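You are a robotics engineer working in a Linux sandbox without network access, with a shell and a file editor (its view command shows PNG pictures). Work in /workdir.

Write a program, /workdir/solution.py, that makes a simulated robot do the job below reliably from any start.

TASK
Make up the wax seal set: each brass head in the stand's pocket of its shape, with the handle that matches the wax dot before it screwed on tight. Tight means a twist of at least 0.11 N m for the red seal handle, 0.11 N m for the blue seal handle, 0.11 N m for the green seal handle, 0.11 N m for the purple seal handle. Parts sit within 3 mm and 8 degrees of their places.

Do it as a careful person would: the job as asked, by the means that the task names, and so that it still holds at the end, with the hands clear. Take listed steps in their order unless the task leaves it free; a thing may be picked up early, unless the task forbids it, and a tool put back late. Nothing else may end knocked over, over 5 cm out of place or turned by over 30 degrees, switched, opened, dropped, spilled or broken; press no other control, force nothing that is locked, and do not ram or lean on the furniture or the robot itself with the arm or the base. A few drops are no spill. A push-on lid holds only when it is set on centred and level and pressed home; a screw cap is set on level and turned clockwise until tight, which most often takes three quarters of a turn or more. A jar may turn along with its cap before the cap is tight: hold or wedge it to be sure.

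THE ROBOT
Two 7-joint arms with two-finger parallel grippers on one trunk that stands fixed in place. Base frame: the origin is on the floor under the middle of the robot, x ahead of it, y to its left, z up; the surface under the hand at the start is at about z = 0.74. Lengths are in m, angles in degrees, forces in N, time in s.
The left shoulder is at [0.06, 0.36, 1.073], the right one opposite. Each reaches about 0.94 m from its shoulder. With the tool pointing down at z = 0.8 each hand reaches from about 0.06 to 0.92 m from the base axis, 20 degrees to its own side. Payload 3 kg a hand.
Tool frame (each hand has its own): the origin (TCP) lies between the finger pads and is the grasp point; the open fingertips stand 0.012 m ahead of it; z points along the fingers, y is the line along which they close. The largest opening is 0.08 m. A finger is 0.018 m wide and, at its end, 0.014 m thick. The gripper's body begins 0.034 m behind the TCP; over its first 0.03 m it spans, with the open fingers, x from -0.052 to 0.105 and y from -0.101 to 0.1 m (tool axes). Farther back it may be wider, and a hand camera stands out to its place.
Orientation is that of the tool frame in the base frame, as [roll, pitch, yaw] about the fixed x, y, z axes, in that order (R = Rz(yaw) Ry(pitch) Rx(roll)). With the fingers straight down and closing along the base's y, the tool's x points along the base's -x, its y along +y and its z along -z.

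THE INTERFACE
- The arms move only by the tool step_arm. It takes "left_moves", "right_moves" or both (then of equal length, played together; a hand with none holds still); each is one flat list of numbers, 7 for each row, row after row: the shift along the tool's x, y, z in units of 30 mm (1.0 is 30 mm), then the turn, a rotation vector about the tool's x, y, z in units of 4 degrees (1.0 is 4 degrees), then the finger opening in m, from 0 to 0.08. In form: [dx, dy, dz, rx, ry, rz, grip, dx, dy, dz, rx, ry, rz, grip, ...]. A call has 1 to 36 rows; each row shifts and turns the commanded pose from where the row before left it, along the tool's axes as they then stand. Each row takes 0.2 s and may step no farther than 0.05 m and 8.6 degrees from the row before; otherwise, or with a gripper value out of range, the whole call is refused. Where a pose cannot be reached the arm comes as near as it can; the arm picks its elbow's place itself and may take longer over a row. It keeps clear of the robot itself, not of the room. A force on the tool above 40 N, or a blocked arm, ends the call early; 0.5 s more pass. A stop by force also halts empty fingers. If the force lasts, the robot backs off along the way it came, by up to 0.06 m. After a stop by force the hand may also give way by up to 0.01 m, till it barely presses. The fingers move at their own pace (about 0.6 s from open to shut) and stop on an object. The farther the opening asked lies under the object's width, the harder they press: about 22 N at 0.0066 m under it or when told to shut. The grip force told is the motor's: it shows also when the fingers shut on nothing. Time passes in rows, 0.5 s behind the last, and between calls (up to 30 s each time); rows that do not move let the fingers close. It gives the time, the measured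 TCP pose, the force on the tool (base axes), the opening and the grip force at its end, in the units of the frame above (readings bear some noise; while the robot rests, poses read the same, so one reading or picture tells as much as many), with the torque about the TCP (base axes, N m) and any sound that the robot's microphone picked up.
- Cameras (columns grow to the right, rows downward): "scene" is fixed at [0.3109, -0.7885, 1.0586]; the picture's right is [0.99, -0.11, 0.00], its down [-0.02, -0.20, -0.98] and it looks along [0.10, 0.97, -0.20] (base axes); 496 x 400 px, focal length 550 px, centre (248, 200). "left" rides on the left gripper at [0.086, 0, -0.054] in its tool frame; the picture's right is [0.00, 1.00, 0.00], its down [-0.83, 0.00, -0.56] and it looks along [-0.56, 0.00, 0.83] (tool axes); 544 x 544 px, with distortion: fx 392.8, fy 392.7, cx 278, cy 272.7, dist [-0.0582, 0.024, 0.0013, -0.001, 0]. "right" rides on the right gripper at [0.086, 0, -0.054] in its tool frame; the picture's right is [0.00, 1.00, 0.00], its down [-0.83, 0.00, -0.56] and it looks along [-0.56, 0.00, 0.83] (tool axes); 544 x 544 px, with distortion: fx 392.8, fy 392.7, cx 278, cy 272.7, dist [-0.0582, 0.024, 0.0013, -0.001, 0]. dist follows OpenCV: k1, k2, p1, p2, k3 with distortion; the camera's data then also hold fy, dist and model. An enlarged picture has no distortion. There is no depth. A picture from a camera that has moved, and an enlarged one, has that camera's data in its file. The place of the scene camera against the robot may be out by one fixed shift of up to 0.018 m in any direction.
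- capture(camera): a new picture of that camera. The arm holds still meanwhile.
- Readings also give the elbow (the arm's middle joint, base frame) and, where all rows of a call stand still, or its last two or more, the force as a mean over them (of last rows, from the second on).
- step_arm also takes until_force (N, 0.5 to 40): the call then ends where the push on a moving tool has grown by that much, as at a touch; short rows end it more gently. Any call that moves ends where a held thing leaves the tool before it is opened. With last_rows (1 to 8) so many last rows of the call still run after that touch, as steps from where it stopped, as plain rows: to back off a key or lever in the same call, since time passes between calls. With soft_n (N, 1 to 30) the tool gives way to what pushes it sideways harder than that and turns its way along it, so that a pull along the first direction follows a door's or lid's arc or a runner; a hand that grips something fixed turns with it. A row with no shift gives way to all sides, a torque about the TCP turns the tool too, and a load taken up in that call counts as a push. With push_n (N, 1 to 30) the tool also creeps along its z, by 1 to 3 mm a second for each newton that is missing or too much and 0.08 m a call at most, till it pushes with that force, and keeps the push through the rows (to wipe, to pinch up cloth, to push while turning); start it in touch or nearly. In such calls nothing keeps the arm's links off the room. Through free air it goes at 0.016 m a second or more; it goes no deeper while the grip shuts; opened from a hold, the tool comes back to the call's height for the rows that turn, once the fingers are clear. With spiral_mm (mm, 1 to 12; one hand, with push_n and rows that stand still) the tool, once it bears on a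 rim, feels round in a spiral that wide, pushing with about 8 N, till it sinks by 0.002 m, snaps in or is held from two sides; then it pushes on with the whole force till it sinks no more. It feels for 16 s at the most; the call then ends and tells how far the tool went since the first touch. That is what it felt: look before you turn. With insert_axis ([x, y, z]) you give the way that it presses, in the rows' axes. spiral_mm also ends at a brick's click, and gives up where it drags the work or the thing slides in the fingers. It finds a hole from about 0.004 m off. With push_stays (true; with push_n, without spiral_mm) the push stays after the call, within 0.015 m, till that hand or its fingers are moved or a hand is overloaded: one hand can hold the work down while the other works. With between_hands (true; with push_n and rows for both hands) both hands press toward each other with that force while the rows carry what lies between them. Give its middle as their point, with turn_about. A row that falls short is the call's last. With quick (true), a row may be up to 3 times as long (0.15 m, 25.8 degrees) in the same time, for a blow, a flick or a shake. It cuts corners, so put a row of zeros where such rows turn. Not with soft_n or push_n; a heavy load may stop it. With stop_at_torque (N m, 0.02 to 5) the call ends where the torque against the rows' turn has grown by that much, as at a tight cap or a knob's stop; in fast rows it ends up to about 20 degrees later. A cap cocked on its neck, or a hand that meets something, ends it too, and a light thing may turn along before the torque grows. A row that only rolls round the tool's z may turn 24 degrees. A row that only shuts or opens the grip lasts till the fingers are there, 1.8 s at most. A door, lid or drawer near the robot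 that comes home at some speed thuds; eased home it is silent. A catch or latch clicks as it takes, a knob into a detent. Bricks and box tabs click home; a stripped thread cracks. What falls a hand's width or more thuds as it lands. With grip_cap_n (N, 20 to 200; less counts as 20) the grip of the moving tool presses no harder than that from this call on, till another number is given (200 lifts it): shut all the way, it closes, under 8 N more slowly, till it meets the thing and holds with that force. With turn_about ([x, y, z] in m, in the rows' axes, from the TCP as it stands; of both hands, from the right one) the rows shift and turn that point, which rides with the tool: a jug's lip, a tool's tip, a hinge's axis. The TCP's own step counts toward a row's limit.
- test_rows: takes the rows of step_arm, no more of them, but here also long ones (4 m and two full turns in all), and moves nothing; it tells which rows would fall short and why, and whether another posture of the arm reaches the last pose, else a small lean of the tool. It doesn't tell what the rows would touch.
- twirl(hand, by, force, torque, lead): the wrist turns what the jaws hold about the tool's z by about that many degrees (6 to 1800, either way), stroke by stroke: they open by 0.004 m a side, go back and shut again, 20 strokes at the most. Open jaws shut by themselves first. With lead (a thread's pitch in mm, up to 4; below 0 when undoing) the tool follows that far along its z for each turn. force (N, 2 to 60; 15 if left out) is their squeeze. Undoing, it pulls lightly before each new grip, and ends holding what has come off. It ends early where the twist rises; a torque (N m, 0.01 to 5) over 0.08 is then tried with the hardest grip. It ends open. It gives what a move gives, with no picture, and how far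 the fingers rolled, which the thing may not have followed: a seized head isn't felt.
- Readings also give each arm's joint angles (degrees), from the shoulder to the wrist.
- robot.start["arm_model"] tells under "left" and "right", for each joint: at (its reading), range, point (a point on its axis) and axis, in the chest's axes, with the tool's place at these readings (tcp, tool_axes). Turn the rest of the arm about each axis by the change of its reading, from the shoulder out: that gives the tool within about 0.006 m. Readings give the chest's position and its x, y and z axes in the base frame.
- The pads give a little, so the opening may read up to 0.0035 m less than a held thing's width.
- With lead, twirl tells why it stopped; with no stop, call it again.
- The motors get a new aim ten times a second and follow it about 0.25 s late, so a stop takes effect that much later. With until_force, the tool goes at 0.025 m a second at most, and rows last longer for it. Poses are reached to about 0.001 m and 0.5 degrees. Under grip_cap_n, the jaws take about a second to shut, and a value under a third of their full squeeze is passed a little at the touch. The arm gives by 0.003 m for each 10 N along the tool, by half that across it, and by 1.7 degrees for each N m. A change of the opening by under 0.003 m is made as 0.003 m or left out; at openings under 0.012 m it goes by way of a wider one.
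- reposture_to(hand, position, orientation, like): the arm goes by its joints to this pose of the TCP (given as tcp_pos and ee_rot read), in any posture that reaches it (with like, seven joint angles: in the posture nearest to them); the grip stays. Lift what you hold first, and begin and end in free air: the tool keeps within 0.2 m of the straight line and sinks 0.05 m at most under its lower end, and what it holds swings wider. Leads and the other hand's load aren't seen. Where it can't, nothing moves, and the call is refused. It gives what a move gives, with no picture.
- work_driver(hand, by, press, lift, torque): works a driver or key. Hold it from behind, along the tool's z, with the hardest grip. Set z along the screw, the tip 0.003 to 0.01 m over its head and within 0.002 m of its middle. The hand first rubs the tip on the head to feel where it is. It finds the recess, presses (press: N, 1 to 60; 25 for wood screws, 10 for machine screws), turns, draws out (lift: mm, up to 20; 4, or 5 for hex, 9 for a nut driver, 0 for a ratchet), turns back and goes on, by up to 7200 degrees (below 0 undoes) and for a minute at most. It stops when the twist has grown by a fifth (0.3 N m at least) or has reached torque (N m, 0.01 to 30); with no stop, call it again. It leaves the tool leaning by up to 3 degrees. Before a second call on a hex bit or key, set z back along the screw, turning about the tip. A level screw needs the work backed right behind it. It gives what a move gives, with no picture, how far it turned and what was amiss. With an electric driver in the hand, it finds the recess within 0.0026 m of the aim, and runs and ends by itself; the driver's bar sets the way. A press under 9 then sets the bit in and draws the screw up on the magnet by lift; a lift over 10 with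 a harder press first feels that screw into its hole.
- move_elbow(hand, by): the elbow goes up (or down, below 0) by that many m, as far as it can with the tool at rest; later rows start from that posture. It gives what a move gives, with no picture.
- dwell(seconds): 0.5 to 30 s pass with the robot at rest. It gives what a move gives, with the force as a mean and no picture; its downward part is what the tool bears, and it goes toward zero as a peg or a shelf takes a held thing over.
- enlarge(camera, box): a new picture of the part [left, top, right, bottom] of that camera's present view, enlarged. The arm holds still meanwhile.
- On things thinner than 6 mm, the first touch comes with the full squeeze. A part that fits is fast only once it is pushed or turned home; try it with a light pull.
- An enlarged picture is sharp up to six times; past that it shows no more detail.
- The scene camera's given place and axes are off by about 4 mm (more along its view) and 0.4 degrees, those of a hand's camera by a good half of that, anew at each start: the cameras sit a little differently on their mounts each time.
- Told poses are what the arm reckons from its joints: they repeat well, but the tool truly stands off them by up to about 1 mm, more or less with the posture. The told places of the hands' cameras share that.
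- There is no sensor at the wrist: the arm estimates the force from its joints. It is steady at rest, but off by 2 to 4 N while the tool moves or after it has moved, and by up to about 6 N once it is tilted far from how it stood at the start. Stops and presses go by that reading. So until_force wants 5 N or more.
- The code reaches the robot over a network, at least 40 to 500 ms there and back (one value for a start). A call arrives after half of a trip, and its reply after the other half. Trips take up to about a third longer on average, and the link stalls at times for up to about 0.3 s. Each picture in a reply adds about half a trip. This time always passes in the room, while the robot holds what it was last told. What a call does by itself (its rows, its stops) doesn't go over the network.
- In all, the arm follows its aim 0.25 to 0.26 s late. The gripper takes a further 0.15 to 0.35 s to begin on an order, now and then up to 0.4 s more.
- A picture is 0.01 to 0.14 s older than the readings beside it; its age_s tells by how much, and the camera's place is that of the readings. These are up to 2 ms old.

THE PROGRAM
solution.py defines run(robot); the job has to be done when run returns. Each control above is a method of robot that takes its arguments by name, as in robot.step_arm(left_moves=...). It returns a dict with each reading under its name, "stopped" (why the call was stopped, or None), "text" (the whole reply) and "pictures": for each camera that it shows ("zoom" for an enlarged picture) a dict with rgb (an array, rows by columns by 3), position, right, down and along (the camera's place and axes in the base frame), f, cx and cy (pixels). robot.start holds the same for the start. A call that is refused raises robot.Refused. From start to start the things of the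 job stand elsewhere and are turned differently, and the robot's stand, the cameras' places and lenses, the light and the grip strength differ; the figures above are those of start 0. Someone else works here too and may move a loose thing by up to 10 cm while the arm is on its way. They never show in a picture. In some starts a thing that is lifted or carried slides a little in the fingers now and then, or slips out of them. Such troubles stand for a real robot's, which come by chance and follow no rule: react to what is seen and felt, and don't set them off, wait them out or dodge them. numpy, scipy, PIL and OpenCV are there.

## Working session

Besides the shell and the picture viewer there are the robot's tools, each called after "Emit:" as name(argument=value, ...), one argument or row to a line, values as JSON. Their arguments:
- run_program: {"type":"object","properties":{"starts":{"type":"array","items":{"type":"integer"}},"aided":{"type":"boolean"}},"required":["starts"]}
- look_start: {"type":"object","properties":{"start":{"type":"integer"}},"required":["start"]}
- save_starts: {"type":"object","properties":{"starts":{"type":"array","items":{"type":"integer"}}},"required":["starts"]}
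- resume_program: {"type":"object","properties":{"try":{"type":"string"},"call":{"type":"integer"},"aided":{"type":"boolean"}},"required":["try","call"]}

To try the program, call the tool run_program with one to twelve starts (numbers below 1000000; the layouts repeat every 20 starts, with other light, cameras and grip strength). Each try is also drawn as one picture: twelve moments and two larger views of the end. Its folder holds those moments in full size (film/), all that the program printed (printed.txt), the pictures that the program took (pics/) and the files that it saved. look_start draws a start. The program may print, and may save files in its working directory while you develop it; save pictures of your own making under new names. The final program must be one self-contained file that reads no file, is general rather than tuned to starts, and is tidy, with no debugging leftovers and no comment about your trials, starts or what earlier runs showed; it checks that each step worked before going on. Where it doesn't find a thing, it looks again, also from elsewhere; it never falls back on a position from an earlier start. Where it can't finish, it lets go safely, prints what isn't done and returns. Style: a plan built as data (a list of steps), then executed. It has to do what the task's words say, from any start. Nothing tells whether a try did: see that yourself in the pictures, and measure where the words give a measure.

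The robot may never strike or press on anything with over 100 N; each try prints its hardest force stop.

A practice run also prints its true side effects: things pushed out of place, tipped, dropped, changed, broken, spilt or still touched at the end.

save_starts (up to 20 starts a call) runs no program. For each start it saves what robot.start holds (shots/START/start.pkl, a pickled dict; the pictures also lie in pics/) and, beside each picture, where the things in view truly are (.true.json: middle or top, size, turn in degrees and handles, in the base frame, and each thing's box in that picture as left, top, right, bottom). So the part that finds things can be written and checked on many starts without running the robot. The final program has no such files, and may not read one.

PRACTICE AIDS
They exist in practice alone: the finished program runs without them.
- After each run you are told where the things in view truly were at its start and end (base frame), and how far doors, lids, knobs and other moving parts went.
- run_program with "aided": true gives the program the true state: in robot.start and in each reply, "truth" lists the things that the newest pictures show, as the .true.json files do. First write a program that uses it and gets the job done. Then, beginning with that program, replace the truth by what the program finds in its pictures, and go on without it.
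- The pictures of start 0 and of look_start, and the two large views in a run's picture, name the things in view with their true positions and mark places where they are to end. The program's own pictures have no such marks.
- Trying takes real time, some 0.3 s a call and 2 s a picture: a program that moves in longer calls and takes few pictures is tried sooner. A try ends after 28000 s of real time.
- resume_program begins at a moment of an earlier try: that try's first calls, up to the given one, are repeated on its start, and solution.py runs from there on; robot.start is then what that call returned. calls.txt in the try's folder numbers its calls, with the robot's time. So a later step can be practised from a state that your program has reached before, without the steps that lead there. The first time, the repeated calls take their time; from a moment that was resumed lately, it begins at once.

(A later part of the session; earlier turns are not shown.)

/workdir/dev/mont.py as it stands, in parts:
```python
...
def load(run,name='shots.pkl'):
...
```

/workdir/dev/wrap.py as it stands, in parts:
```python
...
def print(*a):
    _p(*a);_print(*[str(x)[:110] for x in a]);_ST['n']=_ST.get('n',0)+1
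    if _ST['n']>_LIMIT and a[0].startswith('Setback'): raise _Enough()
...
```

View /workdir/runs/017_start12/film.png

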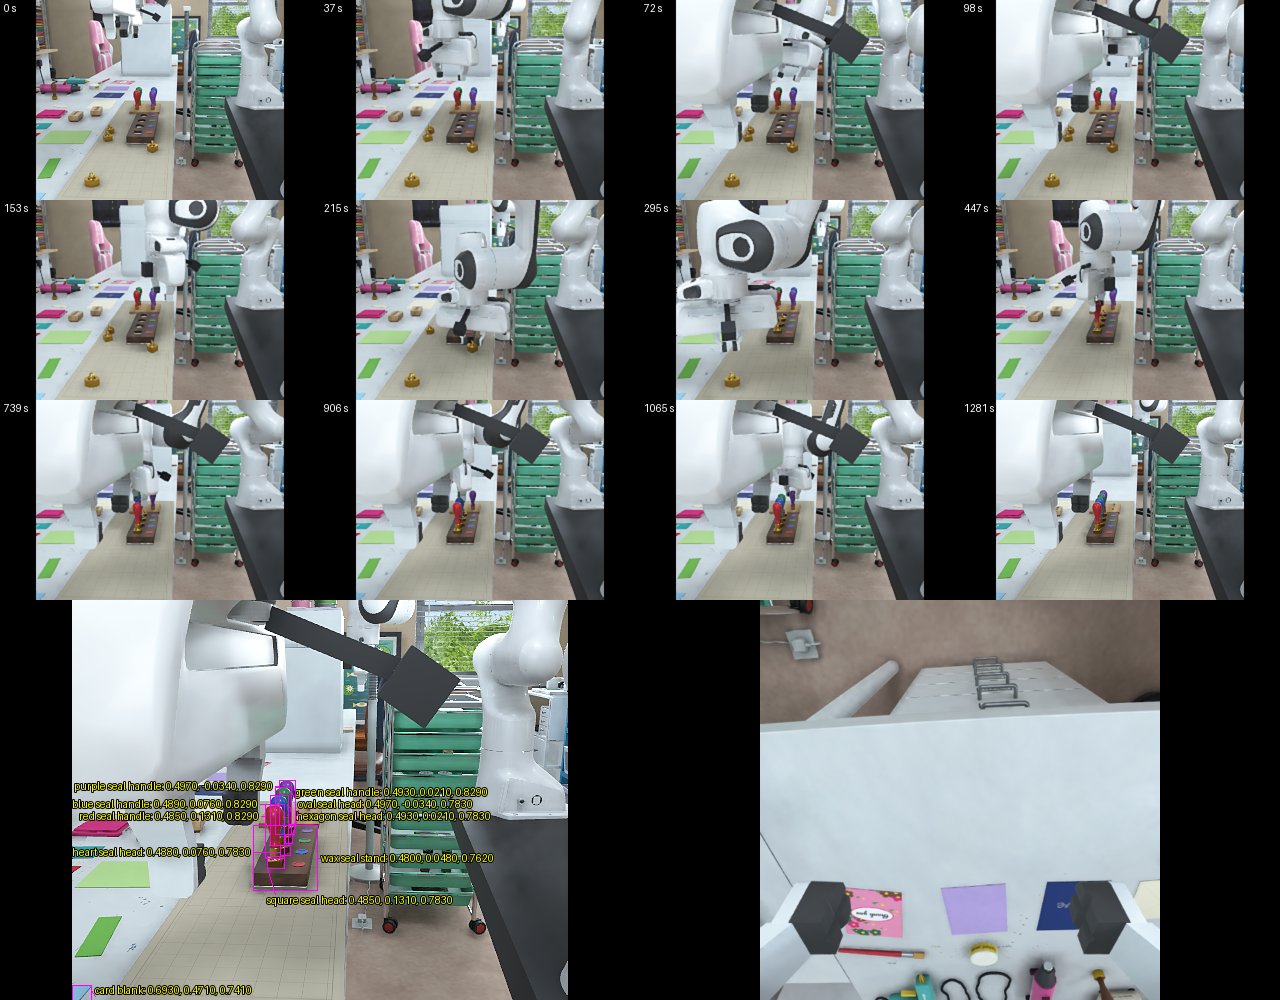

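```bash
cd /workdir && for s in 31 33; do echo == $s; grep -v "follow stand\|  ease" runs/017_start$s/trace.txt | cut -c1-190; done
```

```text
== 31
  18   46 calib 0.92 [-0.56  1.55  4.21 -0.2  -0.05 -0.35] [ 683.81  236.17  774.69    0.04   -0.22 -169.12]
  27   77 calib 0.95 [-1.93  1.44 -1.18  0.13 -0.01 -0.06] [ 683.5   235.91  775.03   -0.16    0.21 -169.64]
  32   94 inspect [ 661. -117.  805.] 0.93 ('red handle', 'tilt 0.2 z 761.4', 'true-err [-0.1 -0.5  0.6] yaw 0 tilt 0')
  36  105 inspect [ 591. -187.  805.] 0.92 ('blue handle', 'tilt 0.3 z 761.9', 'true-err [-0.2 -0.4  1.1] yaw 0 tilt 0')
  40  116 inspect [ 658. -191.  805.] 0.89 ('green handle', 'tilt 0.3 z 762.1', 'true-err [-0.6 -0.6  1.3] yaw 0 tilt 0')
  44  126 inspect [ 596. -119.  805.] 0.95 ('purple handle', 'tilt 0.2 z 761.7', 'true-err [-0.2 -0.8  0.8] yaw 0 tilt 0')
  48  137 inspect [528. -17. 762.] 0.95 ('oval head', 'tilt 0.5 z 749.4', 'true-err [ 0.2 -0.5  0.1] yaw -1 tilt 0')
  52  149 inspect [528.  40. 762.] 0.98 ('heart head', 'tilt 0.2 z 749.5', 'true-err [-0.6 -1.1  0.3] yaw -0 tilt 0')
  57  166 inspect [757. 114. 762.] 0.96 ('hexagon head', 'tilt 27.7 z 746.2', 'true-err [-0.  -0.3  0.3] yaw 0 tilt 27')
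  61  178 inspect [772. 374. 762.] 0.91 ('square head', 'tilt 36.4 z 746.3', 'true-err [ 0.5 -1.3  0.2] yaw 1 tilt 36')
  63  178 MOVE hexagon head left -> mat take [763. 112. 763.] roll 62 lean 0 s 752 put [630.  25. 766.] roll 11 lean 28 s 591 rest 0 cpu 0.3
  65  184   check hexagon head 0.87 [ 0.19 -0.35  0.25  0.08  0.17  0.51] true-err [ 0.2 -0.6  0.5] yaw 1 tilt 27 
  76  202 STOP stopped in row 8 (left hand): the held thing left the tool; the commanded pose is now the measured one
  76  202 Setback: the left hand did not get through (stopped in row 8 (left hand): the held thing left the tool; the commanded pose is now the measured one).
  82  216 inspect [698.  65. 801.] 0.99 ('hexagon head', 'tilt 0.8 z 749.2', 'true-err [-0.2 -0.8 -0.1] yaw 1 tilt 0')
  84  216 MOVE hexagon head left -> stand take [706.  84. 778.] roll -26 lean 0 s 707 put [658. 220. 797.] roll -6 lean 0 s 618 rest 0 cpu 0.1
  86  224   check hexagon head 0.93 [-0.56 -0.37  0.    0.    0.    0.1 ] true-err [-0.8 -1.2 -0.2] yaw 1 tilt 0 
 102  246   follow hexagon head held 0.84 [-0.24 -0.69 -0.37 -0.64  1.12  0.12] true-err [-0.2 -1.5  0.1] yaw 0 tilt 0
 112  260   let go [-0.31 -0.09  8.43 -0.14 -0.18  0.25] F [-0.5 -0.6 -1.1] op 13.6
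 118  267   check hexagon head 0.95 [-0.29 -0.31 -0.    0.    0.   -0.45] true-err [-0.8 -0.9 -0.2] yaw 0 tilt 0 home
 120  267 MOVE oval head left -> stand take [527. -18. 778.] roll 67 lean 0 s 607 put [604. 209. 797.] roll -19 lean 0 s 569 rest 0 cpu 0.0
 122  273   check oval head 0.90 [ 0.67 -0.62  0.    0.    0.    0.99] true-err [ 0.8 -1.2 -0.2] yaw 0 tilt 0 
 135  293   follow oval head held 0.90 [-4.96  0.07  3.23 -0.18  7.13  0.76] true-err [ 0.8 -4.7 -2.5] yaw -1 tilt 0
 145  307 STOP stopped in row 5 (left hand): the force on the tool changed by as much as was asked; the commanded pose now lies on the row's line, as far along as th
 145  307   let go [ 0.56 -0.03  5.55  0.15 -0.07 -0.19] F [-0.2 -0.4 -1.4] op 13.6
 151  314   check oval head 0.87 [-0.23  0.83 -3.43  0.1  -0.15 -0.07] true-err [-1.1  0.  -0.2] yaw -0 tilt 0 home
 153  314 MOVE heart head left -> stand take [528.  42. 778.] roll -19 lean 0 s 573 put [712. 231. 797.] roll -8 lean 0 s 668 rest 0 cpu 0.0
 155  319   check heart head 0.96 [-0.42 -0.25  0.    0.    0.    0.33] true-err [-0.7 -0.6 -0.2] yaw -0 tilt 0 
 168  340   follow heart head held 0.92 [-0.92 -0.29 -0.27 -0.08  0.56  0.19] true-err [-0.1 -1.  -0.2] yaw -0 tilt 0
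 184  361   let go [-0.38  0.48  8.82  0.32 -0.04  0.03] F [ 0.  -0.9 -0.1] op 13.6
 190  368   check heart head 0.93 [-0.46  0.69  0.    0.    0.    0.43] true-err [-0.8 -0.6 -0.2] yaw 0 tilt 0 home
 190  368 Setback: no hand can get at the square head.
 196  381 inspect [782. 369. 758.] 0.92 ('square head', 'tilt 36.7 z 746.4', 'true-err [ 0.3 -1.3  0.3] yaw 0 tilt 36')
 196  381 Setback: no hand can get at the square head.
== 33
  18   41 calib 0.94 [-1.92  0.86 -6.24 -0.01 -0.   -0.27] [613.02  60.12 774.58  -0.09   0.13  15.29]
  27   70 calib 0.97 [-1.43  2.13 -1.02  0.23 -0.19  0.02] [613.03  59.82 774.64  -0.01   0.1   15.06]
  32   84 inspect [ 648. -136.  805.] 0.93 ('red handle', 'tilt 0.1 z 761.2', 'true-err [-0.5 -0.5  0.4] yaw 0 tilt 0')
  36   94 inspect [ 584. -204.  805.] 0.95 ('blue handle', 'tilt 0.1 z 761.1', 'true-err [-0.2  0.3  0.3] yaw 0 tilt 0')
  40  104 inspect [ 651. -203.  805.] 0.90 ('green handle', 'tilt 0.1 z 761.4', 'true-err [-0.3 -0.5  0.6] yaw 0 tilt 0')
  44  114 inspect [ 583. -137.  805.] 0.96 ('purple handle', 'tilt 0.1 z 761.2', 'true-err [-0.5  0.1  0.4] yaw 0 tilt 0')
  49  127 inspect [572. 352. 762.] 0.97 ('square head', 'tilt 2.6 z 748.7', 'true-err [-0.4  0.7 -0.6] yaw -0 tilt 0')
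  53  137 inspect [705. 393. 762.] 0.98 ('oval head', 'tilt 0.3 z 748.5', 'true-err [-0.3  0.5 -0.8] yaw -0 tilt 0')
  57  148 inspect [604. 405. 762.] 0.97 ('heart head', 'tilt 0.6 z 748.5', 'true-err [-0.  -0.3 -0.7] yaw -0 tilt 0')
  61  158 inspect [534. 406. 762.] 0.98 ('hexagon head', 'tilt 0.5 z 748.4', 'true-err [ 0.4 -0.3 -0.8] yaw 0 tilt 0')
  63  158 MOVE heart head left -> stand take [607. 406. 778.] roll -3 lean 0 s 555 put [584.  63. 797.] roll -0 lean 0 s 605 rest 0 cpu 0.0
  65  165   check heart head 0.96 [ 0.27  0.09  0.    0.    0.   -0.07] true-err [ 0.8 -0.7 -0.2] yaw -0 tilt 0 
  78  182   follow heart head held 0.86 [ 0.87  0.12  0.06  0.17  0.73 -0.18] true-err [ 0.2  0.1 -0.6] yaw 0 tilt 0
  88  193   let go [-0.53 -0.46  8.27 -0.03  0.03  0.1 ] F [ 0.6  1.5 -0.5] op 13.6
  94  199   check heart head 0.93 [0.18 0.06 0.   0.   0.   0.03] true-err [ 0.2  0.5 -0.2] yaw 0 tilt 0 home
  96  199 MOVE hexagon head left -> stand take [534. 410. 778.] roll 9 lean 0 s 484 put [637.  78. 797.] roll -4 lean 0 s 646 rest 0 cpu 0.0
  98  203   check hexagon head 0.99 [-0.04  0.23  0.    0.    0.    0.31] true-err [ 0.4 -0.1 -0.2] yaw 1 tilt 0 
 111  221   follow hexagon head held 0.90 [ 0.12  0.44 -0.2   0.22  0.75 -0.  ] true-err [ 0.2  0.7 -0.6] yaw 1 tilt 0
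 127  238   let go [ 0.08 -0.17  8.89 -0.08  0.05  0.16] F [ 1.8  0.4 -2. ] op 13.6
 133  244   check hexagon head 0.96 [ 0.06 -0.29  0.    0.    0.    0.03] true-err [-0.1 -0.  -0.2] yaw 0 tilt 0 home
 135  244 MOVE square head left -> stand take [572. 354. 778.] roll 18 lean 3 s 512 put [531.  49. 797.] roll 4 lean 0 s 568 rest 0 cpu 0.0
 137  248   check square head 0.94 [ 0.21 -0.23  0.32  1.77  1.87  0.22] true-err [-0.2  0.4 -0.2] yaw 0 tilt 0 
 154  268 STOP stopped in row 7 (left hand): the held thing left the tool; the commanded pose is now the measured one
 154  268 Setback: the left hand did not get through (stopped in row 7 (left hand): the held thing left the tool; the commanded pose is now the measured one).
 160  280 inspect [557. 240. 811.] 0.87 ('square head', 'tilt 120.2 z 766.8', 'true-err [-0.3 -0.6  0.4] yaw 1 tilt 120')
 162  280 MOVE square head left -> mat take [546. 260. 763.] roll -74 lean 0 s 507 put [535. 177. 763.] roll 6 lean 0 s 518 rest 120 cpu 0.6
 164  288   check square head 1.00 [ 0.49  0.36 -0.38  0.23 -0.23 -0.24] true-err [ 0.2 -0.3 -0. ] yaw 1 tilt 120 
 177  304   follow square head held 0.69 [ 0.28  0.64 -0.85 -0.66 -2.95 -0.86] true-err [0.1 0.3 0.9] yaw -0 tilt 120
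 184  312   let go [-0.11 -0.    2.74 -0.09 -0.22 -0.4 ] F [-3.   1.8  0.5] op 23.0
 192  325 inspect [537. 173. 760.] 0.80 ('square head', 'tilt 89.7 z 760.4', 'true-err [ 0.  -0.2  0.4] yaw 1 tilt 90')
 194  325 MOVE square head left -> mat take [533. 178. 766.] roll 14 lean 40 s 634 put [534. 180. 768.] roll -25 lean 30 s 478 rest 20 cpu 0.5
 196  334   check square head 0.73 [ 0.07  0.67  0.36  0.16  0.16 -0.08] true-err [0.1 0.5 0.8] yaw 1 tilt 90 
 209  352   follow square head held 0.77 [-7.79 -0.48  3.98 -1.47 -5.02 -1.56] true-err [ 1.8 -7.9  0.3] yaw 2 tilt 20
 216  359   let go [ 1.08 -0.28  3.32 -0.25 -0.29  0.  ] F [ 0.5 -1.7 -0.7] op 22.6
 224  373 inspect [535. 175. 767.] 0.99 ('square head', 'tilt 1.5 z 748.6', 'true-err [-0.1  0.6 -0.7] yaw 1 tilt 0')
 226  373 MOVE square head left -> stand take [532. 190. 778.] roll -16 lean 0 s 509 put [531.  49. 797.] roll 4 lean 0 s 568 rest 0 cpu 0.0
 228  379   check square head 1.00 [ 0.48 -0.08  0.    0.    0.   -0.15] true-err [ 0.4  0.5 -0.2] yaw 1 tilt 0 
 241  395   follow square head held 0.90 [ 0.47  0.57 -0.2   0.45  0.01 -0.53] true-err [ 0.7  1.  -0.2] yaw 0 tilt 0
 248  403   let go [-0.25 -0.01  8.99  0.15 -0.09 -0.3 ] F [-0.3  2.1 -1.6] op 13.6
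 254  409   check square head 0.97 [-0.32  0.37  0.    0.    0.   -0.48] true-err [-0.5  0.9 -0.2] yaw 0 tilt 0 home
 256  409 MOVE oval head left -> stand take [709. 395. 778.] roll -33 lean 0 s 655 put [690.  93. 797.] roll -7 lean 0 s 687 rest 0 cpu 0.0
 258  414   check oval head 0.88 [ 0.13 -0.18  0.    0.    0.    0.3 ] true-err [-0.1  0.3 -0.2] yaw 0 tilt 0 
 269  428 STOP stopped in row 7 (left hand): the held thing left the tool; the commanded pose is now the measured one
 269  428 Setback: the left hand did not get through (stopped in row 7 (left hand): the held thing left the tool; the commanded pose is now the measured one).
 275  440 inspect [702. 289. 810.] 0.95 ('oval head', 'tilt 0.0 z 748.4', 'true-err [ 0.2  0.7 -0.8] yaw -1 tilt 0')
 277  440 MOVE oval head left -> stand take [704. 327. 778.] roll -13 lean 0 s 651 put [690.  93. 797.] roll 8 lean 0 s 687 rest 0 cpu 0.0
 279  446   check oval head 0.99 [0.17 0.13 0.   0.   0.   0.99] true-err [ 0.4  0.8 -0.2] yaw 0 tilt 0 
 292  462   follow oval head held 0.90 [ 0.36  0.46 -0.13  0.15  0.14 -0.23] true-err [-0.   0.6 -0.2] yaw 0 tilt 0
 302  474   let go [-0.26  0.06  8.87  0.25 -0.06 -0.27] F [0.  1.3 0.5] op 13.6
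 308  479   check oval head 0.92 [-0.03  0.03 -0.    0.    0.   -0.28] true-err [ 0.2  0.6 -0.2] yaw 0 tilt 0 home
 311  485 MOVE blue handle right -> heart head take [ 581. -204.  823.] roll 29 lean 0 s 545 put [584.  63. 858.] roll 6 lean 0 s 674 rest 0 cpu 0.2
 313  490   check blue handle 0.99 [ 0.13  0.05 -0.    0.    0.    1.18] true-err [-0.   0.3  0.2] yaw 0 tilt 0 
 324  504 STOP stopped in row 1 (right hand): the held thing left the tool; the commanded pose is now the measured one
 324  504 Setback: the right hand did not get through (stopped in row 1 (right hand): the held thing left the tool; the commanded pose is now the measured one).
```

```bash
cd /workdir && for s in 0 24 30; do echo == $s; grep  "MOVE\|twirl\|inspect\|calib\|Setb\|gap" runs/017_start$s/trace.txt | grep -v "handle', 'tilt 0" | sed 's/\] head \[.*\] true/] true/' | cut -c1-150; done; python3 -c "
import pickle
l=pickle.load(open('runs/017_start33/log.pkl','rb'));print(l[0][2].keys());print(l[0][2]['text'][:600])"
```

```text
== 0
  18   43 calib 0.93 [-0.85  0.86  5.82  0.04 -0.07  0.44] [ 478.26  -16.28  774.87   -0.03   -0.01 -102.  ]
  28   73 calib 0.96 [-4.06  1.89  2.25 -0.07  0.01 -0.26] [ 478.52  -16.24  774.92    0.19   -0.2  -101.4 ]
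  50  133 inspect [663.  46. 762.] 0.86 ('hexagon head', 'tilt 90.3 z 752.4', 'true-err [-0.2 -0.1 -0.7] yaw -0 tilt 90')
  54  144 inspect [674. 168. 762.] 0.79 ('square head', 'tilt 90.2 z 751.3', 'true-err [-0.4 -0.5  0.2] yaw -0 tilt 90')
  58  156 inspect [614. 242. 762.] 0.91 ('oval head', 'tilt 0.5 z 748.5', 'true-err [ 0.5  0.4 -0.7] yaw -0 tilt 0')
  62  167 inspect [454. 262. 762.] 0.96 ('heart head', 'tilt 0.2 z 748.8', 'true-err [ 0.9 -0.3 -0.4] yaw 0 tilt 0')
  64  167 MOVE square head left -> mat take [681. 167. 759.] roll 34 lean 20 s 730 put [492. 173. 768.] roll -23 lean 20 s 504 rest 90 cpu 0.1
  94  213 inspect [492. 171. 761.] 0.86 ('square head', 'tilt 90.1 z 760.3', 'true-err [-0.1 -0.3  0.3] yaw 0 tilt 90')
  96  213 MOVE square head left -> mat take [493. 176. 763.] roll -33 lean 0 s 481 put [492. 176. 763.] roll 8 lean 0 s 480 rest 90 cpu 0.5
 126  258 inspect [496. 172. 761.] 0.85 ('square head', 'tilt 89.8 z 760.6', 'true-err [-0.1 -0.1  0.7] yaw 0 tilt 90')
 129  263 MOVE square head right -> mat take [493. 176. 764.] roll 28 lean 10 s 685 put [490. 177. 766.] roll 50 lean 50 s 676 rest 30 cpu 0.5
 160  318 inspect [495. 175. 768.] 0.98 ('square head', 'tilt 0.3 z 749.1', 'true-err [ 0.9  0.4 -0.2] yaw 0 tilt 0')
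 162  318 MOVE square head left -> stand take [487. 177. 778.] roll 3 lean 0 s 472 put [506.  62. 797.] roll 22 lean 0 s 540 rest 0 cpu 0.0
 192  356 MOVE heart head left -> stand take [452. 262. 778.] roll 38 lean 0 s 413 put [494.   9. 797.] roll 42 lean 0 s 562 rest 0 cpu 0.0
 228  399 MOVE hexagon head left -> mat take [665.  47. 755.] roll 64 lean 10 s 656 put [589. -51. 765.] roll 1 lean 10 s 651 rest 90 cpu 0.6
 259  451 inspect [590. -56. 762.] 0.93 ('hexagon head', 'tilt 90.6 z 760.9', 'true-err [ 0.5 -0.  -1.2] yaw 1 tilt 90')
 261  451 MOVE hexagon head right -> mat take [590. -54. 767.] roll 35 lean 30 s 598 put [592. -57. 770.] roll -120 lean 50 s 656 rest 11 cpu 0.5
 291  499 inspect [588. -50. 769.] 0.97 ('hexagon head', 'tilt 0.5 z 748.7', 'true-err [ 0.2 -0.2 -0.6] yaw -0 tilt 0')
 293  499 MOVE hexagon head right -> stand take [590. -52. 778.] roll -0 lean 0 s 619 put [483. -45. 797.] roll -79 lean 0 s 531 rest 0 cpu 0.1
 333  549 MOVE oval head left -> stand take [616. 242. 778.] roll -24 lean 0 s 574 put [472. -99. 797.] roll -68 lean 0 s 621 rest 0 cpu 0.1
 367  598 MOVE red handle right -> square head take [ 530. -244.  823.] roll 31 lean 0 s 485 put [507.  62. 858.] roll 65 lean 0 s 614 rest 0 cpu 0.2
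 395  636   gap 6.78 share 0.94 [ -0.     0.    28.28   0.     0.   -14.86] true-err [ 0.6  0.2 -0.5] yaw 0 tilt 0
 398  639   gap 7.36 share 0.86 [  0.     0.    28.86   0.     0.   -14.86] true-err [0.4 0.2 0.1] yaw 0 tilt 0
 406  690 twirl 720 -> 720.0 : 5 [-0.3, 2.5, -0.2] 0.0413
 408  737 twirl 720 -> 720.0 : 5 [0.3, 2.3, -0.8] 0.0413
 410  791 twirl 720 -> 676.0 : 6 stopped: the twist at the wrist rose to the torque asked for [0.7, 2.1, -1.4] 0.0413
 417  801   gap -0.29 share 0.88 [  0.     0.    21.21   0.     0.   -14.87] true-err [ 0.2  0.7 -0.6] yaw 0 tilt 0
 419  801 MOVE blue handle right -> heart head take [ 460. -301.  823.] roll -20 lean 0 s 406 put [495.   9. 858.] roll -65 lean 0 s 570 rest 0 cpu 0.
 447  840   gap 6.23 share 0.95 [ 0.    0.   27.73  0.    0.   89.98] true-err [ 0.5 -0.  -1.1] yaw 0 tilt 0
 450  847   gap 7.73 share 0.85 [ 0.    0.   29.23  0.    0.   89.98] true-err [0.3 0.8 0.4] yaw 0 tilt 0
 458  899 twirl 720 -> 720.0 : 5 [1.4, 2.1, -2.0] 0.0408
 460  946 twirl 720 -> 720.0 : 5 [0.3, 1.4, -1.7] 0.0408
 462  993 twirl 720 -> 720.0 : 5 [0.8, 2.1, -3.2] 0.0408
 464 1010 twirl 607 -> 2.0 : 2 stopped: the twist at the wrist rose to the torque asked for [-0.7, 0.9, -2.0] 0.041
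 471 1018   gap -0.33 share 0.92 [ 0.    0.   21.17  0.    0.   89.97] true-err [ 0.5 -0.2 -0.6] yaw 0 tilt 0
 473 1018 MOVE green handle right -> hexagon head take [ 523. -307.  823.] roll -20 lean 0 s 468 put [483. -46. 858.] roll -63 lean 0 s 527 rest 0 cpu
 507 1063   gap 6.29 share 0.96 [  0.    -0.    27.79   0.     0.   -89.92] true-err [-0.1 -0.  -1. ] yaw 0 tilt 0
 510 1069   gap 8.82 share 0.90 [ -0.     0.    30.32   0.     0.   -89.9 ] true-err [0.2 0.7 1.5] yaw 0 tilt 0
 518 1121 twirl 720 -> 720.0 : 5 [0.2, 1.8, -1.2] 0.0413
 520 1168 twirl 720 -> 720.0 : 5 [0.4, 1.5, -2.8] 0.0413
 522 1223 twirl 720 -> 675.0 : 6 stopped: the twist at the wrist rose to the torque asked for [-0.1, 2.6, -2.3] 0.0413
 529 1234   gap 0.47 share 0.93 [  0.     0.    21.97   0.     0.   -89.9 ] true-err [1.1 0.4 0.2] yaw 0 tilt 0
 533 1234 MOVE purple handle right -> oval head take [ 466. -237.  823.] roll -16 lean 0 s 426 put [474. -99. 858.] roll -43 lean 0 s 489 rest 0 cpu 0
 573 1283   gap 6.02 share 0.95 [ -0.     0.    27.52   0.     0.   -90.  ] true-err [ 0.3  0.3 -1.3] yaw 0 tilt 0
 576 1287   gap 6.08 share 0.85 [ -0.     0.    27.58  -0.    -0.   -90.  ] true-err [ 0.1  0.3 -1.2] yaw 0 tilt 0
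 584 1346 twirl 720 -> 720.0 : 5 [1.2, 1.4, -1.4] 0.041
 586 1396 twirl 720 -> 720.0 : 5 [-0.8, 1.6, -1.9] 0.041
 588 1446 twirl 720 -> 720.0 : 5 [1.0, 1.8, -2.9] 0.041
 590 1459 twirl 131 -> 2.0 : 2 stopped: the twist at the wrist rose to the torque asked for [0.1, 2.6, -2.3] 0.041
 597 1466   gap -1.76 share 0.91 [  0.     0.    19.74  -0.    -0.   -90.01] true-err [ 0.8  0.2 -2.1] yaw 0 tilt 0
== 24
  18   40 calib 0.98 [-1.28  3.42 -1.24  0.13  0.12 -0.2 ] [588.12 165.39 774.37  -0.38   3.89 -15.32]
  27   68 calib 0.92 [-1.87  1.26 -2.58 -0.04 -0.01  0.11] [587.82 166.17 774.9   -0.23   3.89 -15.38]
  48  119 inspect [519. -35. 762.] 0.99 ('square head', 'tilt 0.8 z 749.7', 'true-err [0.2 0.4 0.4] yaw 0 tilt 0')
  52  129 inspect [564.   5. 762.] 0.92 ('heart head', 'tilt 0.5 z 749.1', 'true-err [ 0.6  0.6 -0.2] yaw -0 tilt 0')
  57  144 inspect [420. 275. 762.] 0.97 ('hexagon head', 'tilt 0.2 z 749.2', 'true-err [ 0.2  0.3 -0. ] yaw -0 tilt 0')
  61  153 inspect [547. 297. 762.] 0.94 ('oval head', 'tilt 0.3 z 748.9', 'true-err [ 0.4  0.3 -0.4] yaw -0 tilt 0')
  63  153 MOVE square head left -> stand take [519. -36. 778.] roll -8 lean 0 s 612 put [513. 199. 803.] roll -41 lean 4 s 498 rest 4 cpu 0.0
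  96  191 MOVE heart head left -> stand take [567.   7. 778.] roll 98 lean 0 s 623 put [566. 184. 798.] roll -57 lean 4 s 553 rest 4 cpu 0.0
 139  238 MOVE hexagon head left -> stand take [420. 275. 778.] roll -35 lean 0 s 380 put [619. 169. 795.] roll -27 lean 4 s 608 rest 4 cpu 0.1
 169  270 MOVE oval head left -> stand take [546. 297. 778.] roll -73 lean 0 s 498 put [671. 154. 791.] roll -27 lean 4 s 662 rest 4 cpu 0.0
 202  304 MOVE red handle left -> square head take [ 488. -238.  823.] roll -4 lean 0 s 737 put [518. 199. 863.] roll -41 lean 4 s 499 rest 4 cpu 0.2
 230  338   gap 6.96 share 0.90 [ 0.    0.   28.46  0.   -0.   14.87] true-err [ 0.3 -0.7 -0.5] yaw 0 tilt 4
 233  341   gap 6.23 share 0.83 [ 0.    0.   27.73 -0.   -0.   14.96] true-err [ 0.3 -0.8 -1.5] yaw 0 tilt 4
 247  408 twirl 720 -> 720.0 : 6 [-0.6, 0.2, 0.5] 0.0414
 249  462 twirl 720 -> 720.0 : 6 [0.7, -0.9, 0.6] 0.0414
 251  525 twirl 720 -> 701.0 : 7 stopped: the twist at the wrist rose to the torque asked for [0.0, -2.5, -0.1] 0.0414
 258  531   gap -1.63 share 0.88 [-0.    0.   19.87 -0.   -0.   14.93] true-err [ 0.5 -0.6 -1.1] yaw 0 tilt 4
 260  531 MOVE blue handle left -> heart head take [ 424. -301.  823.] roll 0 lean 0 s 756 put [571. 184. 859.] roll -41 lean 4 s 554 rest 4 cpu 0.2
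 297  575   gap 6.24 share 0.83 [ 0.    0.   27.74 -0.    0.   15.01] true-err [ 0.1 -0.3 -0.9] yaw 0 tilt 4
 300  578   gap 5.82 share 0.92 [ 0.    0.   27.32  0.    0.   15.01] true-err [ 0.5 -0.6 -1.4] yaw 0 tilt 4
 314  645 twirl 720 -> 720.0 : 6 [0.3, -1.0, -0.9] 0.0414
 316  701 twirl 720 -> 720.0 : 6 [0.8, -0.6, -0.9] 0.0418
 318  757 twirl 720 -> 720.0 : 6 [1.5, -1.1, 0.6] 0.0418
 320  772 twirl 56 -> 8.0 : 2 stopped: the twist at the wrist rose to the torque asked for [0.8, 0.6, -1.0] 0.0414
 327  778   gap -1.45 share 0.90 [ 0.    0.   20.05  0.   -0.   14.98] true-err [-0.6 -0.1 -1.4] yaw 0 tilt 4
 330  783 MOVE green handle right -> hexagon head take [ 487. -302.  823.] roll 21 lean 0 s 433 put [624. 168. 856.] roll -13 lean 4 s 782 rest 4 cpu 
 358  818   gap 5.74 share 0.94 [ -0.    -0.    27.24  -0.    -0.   -45.07] true-err [ 0.6  0.4 -0.8] yaw 0 tilt 4
 362  828   gap 6.54 share 0.86 [  0.     0.    28.04  -0.     0.   -44.94] true-err [ 0.5 -1.3 -0.4] yaw 0 tilt 4
 370  892 twirl 720 -> 720.0 : 6 [0.8, -0.4, 1.2] 0.0414
 372  947 twirl 720 -> 720.0 : 6 [1.0, -1.0, 0.3] 0.0414
 374 1003 twirl 720 -> 720.0 : 6 [1.4, 0.1, -0.7] 0.0414
 376 1016 twirl 264 -> 2.0 : 2 stopped: the twist at the wrist rose to the torque asked for [0.8, -0.6, -1.4] 0.0414
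 383 1023   gap -1.31 share 0.90 [  0.     0.    20.19   0.    -0.   -44.96] true-err [-0.  -0.7 -1.2] yaw 0 tilt 4
 385 1023 MOVE purple handle left -> oval head take [ 424. -237.  823.] roll -1 lean 0 s 701 put [677. 154. 852.] roll -43 lean 4 s 664 rest 4 cpu 0.2
 422 1065   gap 6.27 share 0.86 [  -0.      0.     27.77    0.     -0.   -164.87] true-err [-0.3 -1.  -1.2] yaw 0 tilt 4
 425 1068   gap 6.73 share 0.84 [   0.      0.     28.23    0.     -0.   -164.75] true-err [ 0.2 -1.3 -1.1] yaw 0 tilt 4
 436 1131 twirl 720 -> 720.0 : 6 [0.3, -0.5, -0.1] 0.0414
 438 1186 twirl 720 -> 720.0 : 6 [-1.3, -0.3, 1.2] 0.0414
 440 1250 twirl 720 -> 683.0 : 7 stopped: the twist at the wrist rose to the torque asked for [-0.2, -0.8, -0.9] 0.0418
 447 1256   gap -1.56 share 0.87 [   0.      0.     19.94   -0.     -0.   -164.74] true-err [ 0.1 -0.6 -1. ] yaw 0 tilt 4
== 30
  18   42 calib 0.95 [ 0.36  1.08 -2.55  0.02 -0.01  0.63] [592.73   1.82 774.67   0.05   0.05 -91.48]
  27   71 calib 0.92 [ 0.62  2.1  -1.86  0.01 -0.13 -0.3 ] [593.04   1.55 774.67   0.14  -0.22 -90.79]
  49  129 inspect [672.  48. 762.] 0.99 ('heart head', 'tilt 0.1 z 749.1', 'true-err [ 0.5  0.3 -0.2] yaw -1 tilt 0')
  53  140 inspect [511.  84. 762.] 0.95 ('oval head', 'tilt 0.5 z 749.0', 'true-err [ 0.1  0.1 -0.3] yaw -1 tilt 0')
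  57  150 inspect [704. 291. 762.] 0.98 ('hexagon head', 'tilt 0.2 z 749.1', 'true-err [-0.4  0.2 -0.2] yaw -0 tilt 0')
  61  160 inspect [637. 304. 762.] 0.99 ('square head', 'tilt 0.8 z 749.0', 'true-err [-0.1  0.3 -0.2] yaw 0 tilt 0')
  63  160 MOVE oval head left -> stand take [512.  84. 778.] roll 19 lean 0 s 537 put [603. -81. 797.] roll 68 lean 0 s 703 rest 0 cpu 0.0
  93  197 MOVE hexagon head left -> stand take [707. 295. 778.] roll 9 lean 0 s 655 put [604. -26. 797.] roll 64 lean 0 s 670 rest 0 cpu 0.0
 123  233 MOVE heart head left -> stand take [673.  51. 778.] roll -4 lean 0 s 692 put [605.  29. 797.] roll 60 lean 0 s 641 rest 0 cpu 0.0
 153  268 MOVE square head left -> stand take [638. 306. 778.] roll 13 lean 0 s 587 put [606.  84. 797.] roll 55 lean 0 s 615 rest 0 cpu 0.0
 190  313 MOVE purple handle right -> oval head take [ 578. -201.  823.] roll -20 lean 0 s 543 put [601. -81. 858.] roll -58 lean 0 s 609 rest 0 cpu 0
 221  350   gap 6.19 share 0.88 [  -0.      0.     27.69   -0.     -0.   -119.74] true-err [ 0.6  0.1 -1.1] yaw 0 tilt 0
 224  353   gap 6.32 share 0.87 [   0.      0.     27.82   -0.     -0.   -119.76] true-err [ 0.5 -0.1 -1. ] yaw 0 tilt 0
 232  414 twirl 720 -> 720.0 : 6 [-2.7, 0.0, 0.6] 0.0409
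 234  468 twirl 720 -> 720.0 : 6 [-1.3, -1.0, -2.1] 0.0409
 236  529 twirl 720 -> 683.0 : 7 stopped: the twist at the wrist rose to the torque asked for [-0.5, -0.7, -0.5] 0.0409
 243  536   gap -2.16 share 0.91 [   0.      0.     19.34   -0.     -0.   -119.76] true-err [ 0.5  0.2 -2.5] yaw 0 tilt 0
 245  536 MOVE green handle right -> hexagon head take [ 641. -266.  823.] roll -30 lean 0 s 590 put [604. -26. 858.] roll -62 lean 0 s 639 rest 0 cpu
 273  572   gap 5.37 share 0.95 [  0.     0.    26.87   0.     0.   -45.29] true-err [ 1.   0.3 -1.9] yaw 0 tilt 0
 276  575   gap 5.20 share 0.93 [  0.    0.   26.7   0.    0.  -45.3] true-err [ 0.8  0.3 -2.1] yaw 0 tilt 0
 284  636 twirl 720 -> 720.0 : 6 [-3.7, -0.2, -1.0] 0.0416
 286  689 twirl 720 -> 720.0 : 6 [-1.6, -0.7, -0.6] 0.0416
 288  731 twirl 598 -> 598.0 : 5 [-1.7, 0.6, 0.3] 0.0413
 295  740   gap -1.50 share 0.97 [  0.    0.   20.    0.    0.  -45.3] true-err [ 0.8  0.  -1.8] yaw 0 tilt 0
 295  740 Setback: the green handle is not tight yet, -1.5 mm of thread are left.
 300  745   gap -1.01 share 0.98 [ -0.    -0.    20.49   0.     0.   -45.29] true-err [ 0.2 -0.3 -1.3] yaw 0 tilt 0
 308  779 twirl 250 -> 124.0 : 4 stopped: the twist at the wrist rose to the torque asked for [-1.4, 1.4, 0.7] 0.0413
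 315  787   gap -1.28 share 0.98 [  0.     0.    20.22   0.     0.   -45.28] true-err [ 0.2 -0.2 -1.6] yaw 0 tilt 0
 317  787 MOVE blue handle right -> heart head take [ 577. -265.  823.] roll -25 lean 0 s 527 put [604.  29. 858.] roll -66 lean 0 s 669 rest 0 cpu 0.
 345  824   gap 6.82 share 0.85 [ 0.    0.   28.32  0.    0.   74.83] true-err [-0.1 -0.2 -0.5] yaw 0 tilt 0
 349  834   gap 6.57 share 0.83 [ 0.    0.   28.07  0.    0.   74.83] true-err [-0.   0.7 -0.7] yaw 0 tilt 0
 360  890 twirl 720 -> 720.0 : 5 [0.2, -1.8, 0.8] 0.0416
 362  938 twirl 720 -> 720.0 : 5 [1.3, -0.6, 2.2] 0.0416
 364  986 twirl 720 -> 720.0 : 5 [0.4, 0.0, 2.0] 0.0416
 366 1004 twirl 271 -> 2.0 : 2 stopped: the twist at the wrist rose to the torque asked for [0.6, -0.7, 2.3] 0.0423
 373 1012   gap -1.62 share 0.91 [ 0.    0.   19.88  0.    0.   74.82] true-err [ 0.4  0.3 -1.9] yaw 0 tilt 0
 376 1018 MOVE red handle right -> square head take [ 642. -202.  823.] roll -30 lean 0 s 604 put [606.  85. 858.] roll -71 lean 0 s 704 rest 0 cpu 0.
 410 1060   gap 6.51 share 0.86 [   0.      0.     28.01   -0.     -0.   -104.96] true-err [ 0.3 -0.3 -0.8] yaw 0 tilt 0
 414 1071   gap 5.35 share 0.93 [   0.      0.     26.85   -0.     -0.   -104.97] true-err [ 0.1  0.  -1.9] yaw 0 tilt 0
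 422 1123 twirl 720 -> 720.0 : 5 [0.9, -0.1, 1.8] 0.0416
 424 1171 twirl 720 -> 720.0 : 5 [1.0, -0.9, 1.9] 0.0416
 426 1218 twirl 642 -> 642.0 : 5 [0.9, -1.7, 1.9] 0.0416
 433 1228   gap -1.62 share 0.91 [   0.      0.     19.88   -0.     -0.   -104.98] true-err [ 0.6  0.4 -1.9] yaw 0 tilt 0
 433 1228 Setback: the red handle is not tight yet, -1.6 mm of thread are left.
 438 1232   gap -1.48 share 0.91 [  -0.      0.     20.02   -0.     -0.   -104.99] true-err [ 0.7  0.5 -1.8] yaw 0 tilt 0
 452 1262 twirl 113 -> 86.0 : 3 stopped: the twist at the wrist rose to the torque asked for [0.9, -1.4, 1.1] 0.0416
 459 1272   gap -1.56 share 0.90 [  -0.      0.     19.94   -0.     -0.   -105.  ] true-err [ 0.   0.1 -1.9] yaw 0 tilt 0
dict_keys(['stopped', 'text', 'time_s', 'left_tcp_pos', 'left_ee_rot', 'left_contact_force', 'left_moment', 'left_opening', 'left_grip_force', 'left_joint angles', 'left_elbow', 'right_tcp_pos', 'right_ee_rot', 'right_contact_force', 'right_moment', 'right_opening', 'right_grip_force', 'right_joint angles', 'right_elbow', 'chest position', 'chest axes', 'truth', 'pictures', 'arm_model'])
time_s: 0.0
left_tcp_pos: [0.569, 0.3639, 1.1034]
left_ee_rot: [180.0, 0.0, -180.0]
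left_contact_force: [0.0, 0.0, 0.0]
left_moment: [0.0, 0.0, 0.0]
left_opening: 0.08
left_grip_force: 0.1
left_joint angles: [-0.3, -8.0, -0.1, 122.9, 0.0, 65.1, -0.4]
left_elbow: [0.0978, 0.3601, 1.3969]
right_tcp_pos: [0.6199, -0.1582, 1.0781]
right_ee_rot: [-180.0, 0.0, 180.0]
right_contact_force: [0.0, 0.0, 0.0]
right_moment: [0.0, 0.0, 0.0]
right_opening: 0.08
right_grip_force: 0.1
right_joint angles: [15.4, 7.9, 4.6, 107.5, -0.7, 64.7, 20.3]
right_elbow: [0.1777, -0.32, 1.375]
chest position: [-0.0, 0.0, 1
```

```bash
cd /workdir && cat > dev/rel.py <<'E'
import pickle,glob,sys
for d in sorted(glob.glob('/workdir/runs/'+sys.argv[1])):
    log=pickle.load(open(d+'/log.pkl','rb'));T={};first={};out=[];rolled=0
    def rel():
        r={}
        for n,t in T.items():
            if n.endswith('seal handle'):
                for m,u in T.items():
                    if m.endswith('head') and abs(u['centre'][0]-t['centre'][0])+abs(u['centre'][1]-t['centre'][1])<.006 and t['centre'][2]-u['centre'][2]<.0545: r[n[:3]+m[:3]]=(t['yaw']-u['yaw'],round(1e3*(t['centre'][2]-u['centre'][2]),1),(u['yaw']-T['wax seal stand']['yaw']+15)%30-15)
        return r
    for n,k,r in log:
        if isinstance(r,str): continue
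        if n=='twirl':
            for a,b in rel().items(): first.setdefault(a,b)
        for t in r.get('truth') or []: T[t['name']]=t
    print(d[-11:],[(a,round((first[a][0]-b[0])%360+1800),first[a][1],b[1],b[2]) for a,b in rel().items() if a in first])
E
python3 dev/rel.py '017*'; ls shots | tr '\n' ' '; ls shots/11 shots/11/pics; cat dev/maps.py | head -30; python3 -c "
import json,glob
print(json.load(open(glob.glob('shots/11/pics/*left*.true.json')[0])))" | cut -c1-900
```

```text
/017_start0 [('redsqu', 1800, 53.0, 46.0, 1.0), ('bluhea', 1800, 53.0, 46.0, -1.0), ('grehex', 1800, 53.0, 46.0, -2.0), ('purova', 1800, 53.0, 46.0, -2.0)]
017_start12 [('redsqu', 1800, 53.0, 46.0, 0.0), ('bluhea', 2159, 53.0, 46.0, -1.0), ('grehex', 1800, 53.0, 46.0, -1.0), ('purova', 1800, 53.0, 46.0, -1.0)]
017_start24 [('redsqu', 1800, 53.0, 45.0, 0.0), ('bluhea', 1800, 53.0, 45.0, 1.0), ('grehex', 2159, 53.0, 46.0, -1.0), ('purova', 2159, 53.0, 45.0, -3.0)]
017_start30 [('redsqu', 1800, 53.0, 46.0, 0.0), ('bluhea', 1800, 53.0, 46.0, 0.0), ('grehex', 1800, 53.0, 46.0, -3.0), ('purova', 2159, 53.0, 46.0, -3.0)]
017_start31 []
017_start33 []
0 1 10 11 12 13 14 15 16 17 18 19 2 3 4 5 6 7 8 9 shots/11:
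pics
start.pkl

shots/11/pics:
000_left.json
000_left.png
000_left.true.json
000_right.json
000_right.png
000_right.true.json
000_scene.json
000_scene.png
000_scene.true.json
import json,glob,cv2,numpy as np
def truth(s):
    T={}
    for f in glob.glob(f'/workdir/shots/{s}/**/*.true.json',recursive=True):
        d=json.load(open(f)); d=d if isinstance(d,list) else d.get('things',d)
        for t in d: T[t['name']]=t
    return T
if __name__=='__main__':
  ims=[]
  for s in range(20):
    T=truth(s);im=np.full((260,400,3),255,np.uint8)
    P=lambda x,y:(int((0.55-y)*380),int((0.98-x)*380))
    for n,t in sorted(T.items(),key=lambda k:k[1]['foot_top_z'][1]):
        c=np.array(t['centre'][:2]);a=np.radians(t['yaw']);R=np.array([[np.cos(a),-np.sin(a)],[np.sin(a),np.cos(a)]])
        q=[P(*(c+R@(np.array(k)*t['size'][:2]/2))) for k in((1,1),(1,-1),(-1,-1),(-1,1))]
        col=(0,160,220) if 'head' in n else (200,0,0) if 'seal handle' in n else (40,40,90) if 'stand' in n else (150,150,150)
        cv2.polylines(im,[np.array(q)],True,col,1)
        if 'seal head' in n: cv2.putText(im,n[:3]+(str(t['tilt']) if t['tilt'] else ''),P(*c),0,.35,(0,0,255))
        if 'stand' in n: cv2.circle(im,P(*(c+R@[-.0825,.011])),4,col,1)
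    cv2.putText(im,str(s),(5,15),0,.5,(0,0,0));cv2.rectangle(im,(0,0),(399,259),(0,0,0))
    ims.append(im)
  cv2.imwrite('/workdir/v/maps.png',np.vstack([np.hstack(ims[i:i+4]) for i in range(0,20,4)]))
{'time_s': 0.0, 'things': [{'name': 'wax seal stand', 'centre': [0.684, 0.237, 0.762], 'size': [0.235, 0.08, 0.026], 'yaw': -170.0, 'tilt': 0, 'foot_top_z': [0.749, 0.775], 'box': [189, 145, 305, 341]}, {'name': 'square seal head', 'centre': [0.781, 0.37, 0.758], 'size': [0.023, 0.023, 0.03], 'yaw': -36.0, 'tilt': 36, 'foot_top_z': [0.739, 0.777], 'box': [348, 303, 375, 330]}, {'name': 'heart seal head', 'centre': [0.529, 0.043, 0.764], 'size': [0.031, 0.029, 0.03], 'yaw': 157.0, 'tilt': 0, 'foot_top_z': [0.749, 0.779], 'box': [26, 94, 66, 131]}, {'name': 'hexagon seal head', 'centre': [0.765, 0.112, 0.759], 'size': [0.029, 0.025, 0.03], 'yaw': -1.0, 'tilt': 27, 'foot_top_z': [0.739, 0.78], 'box': [148, 294, 172, 321]}, {'name': 'oval seal head', 'centre': [0.527, -0.017, 0.764], 'size': [0.033, 0.022, 0.03], 'yaw': -106.0, 'tilt': 0, 'foot_top_z': [0.749, 0.779], 'box': [-3, 105, 8, 127
```

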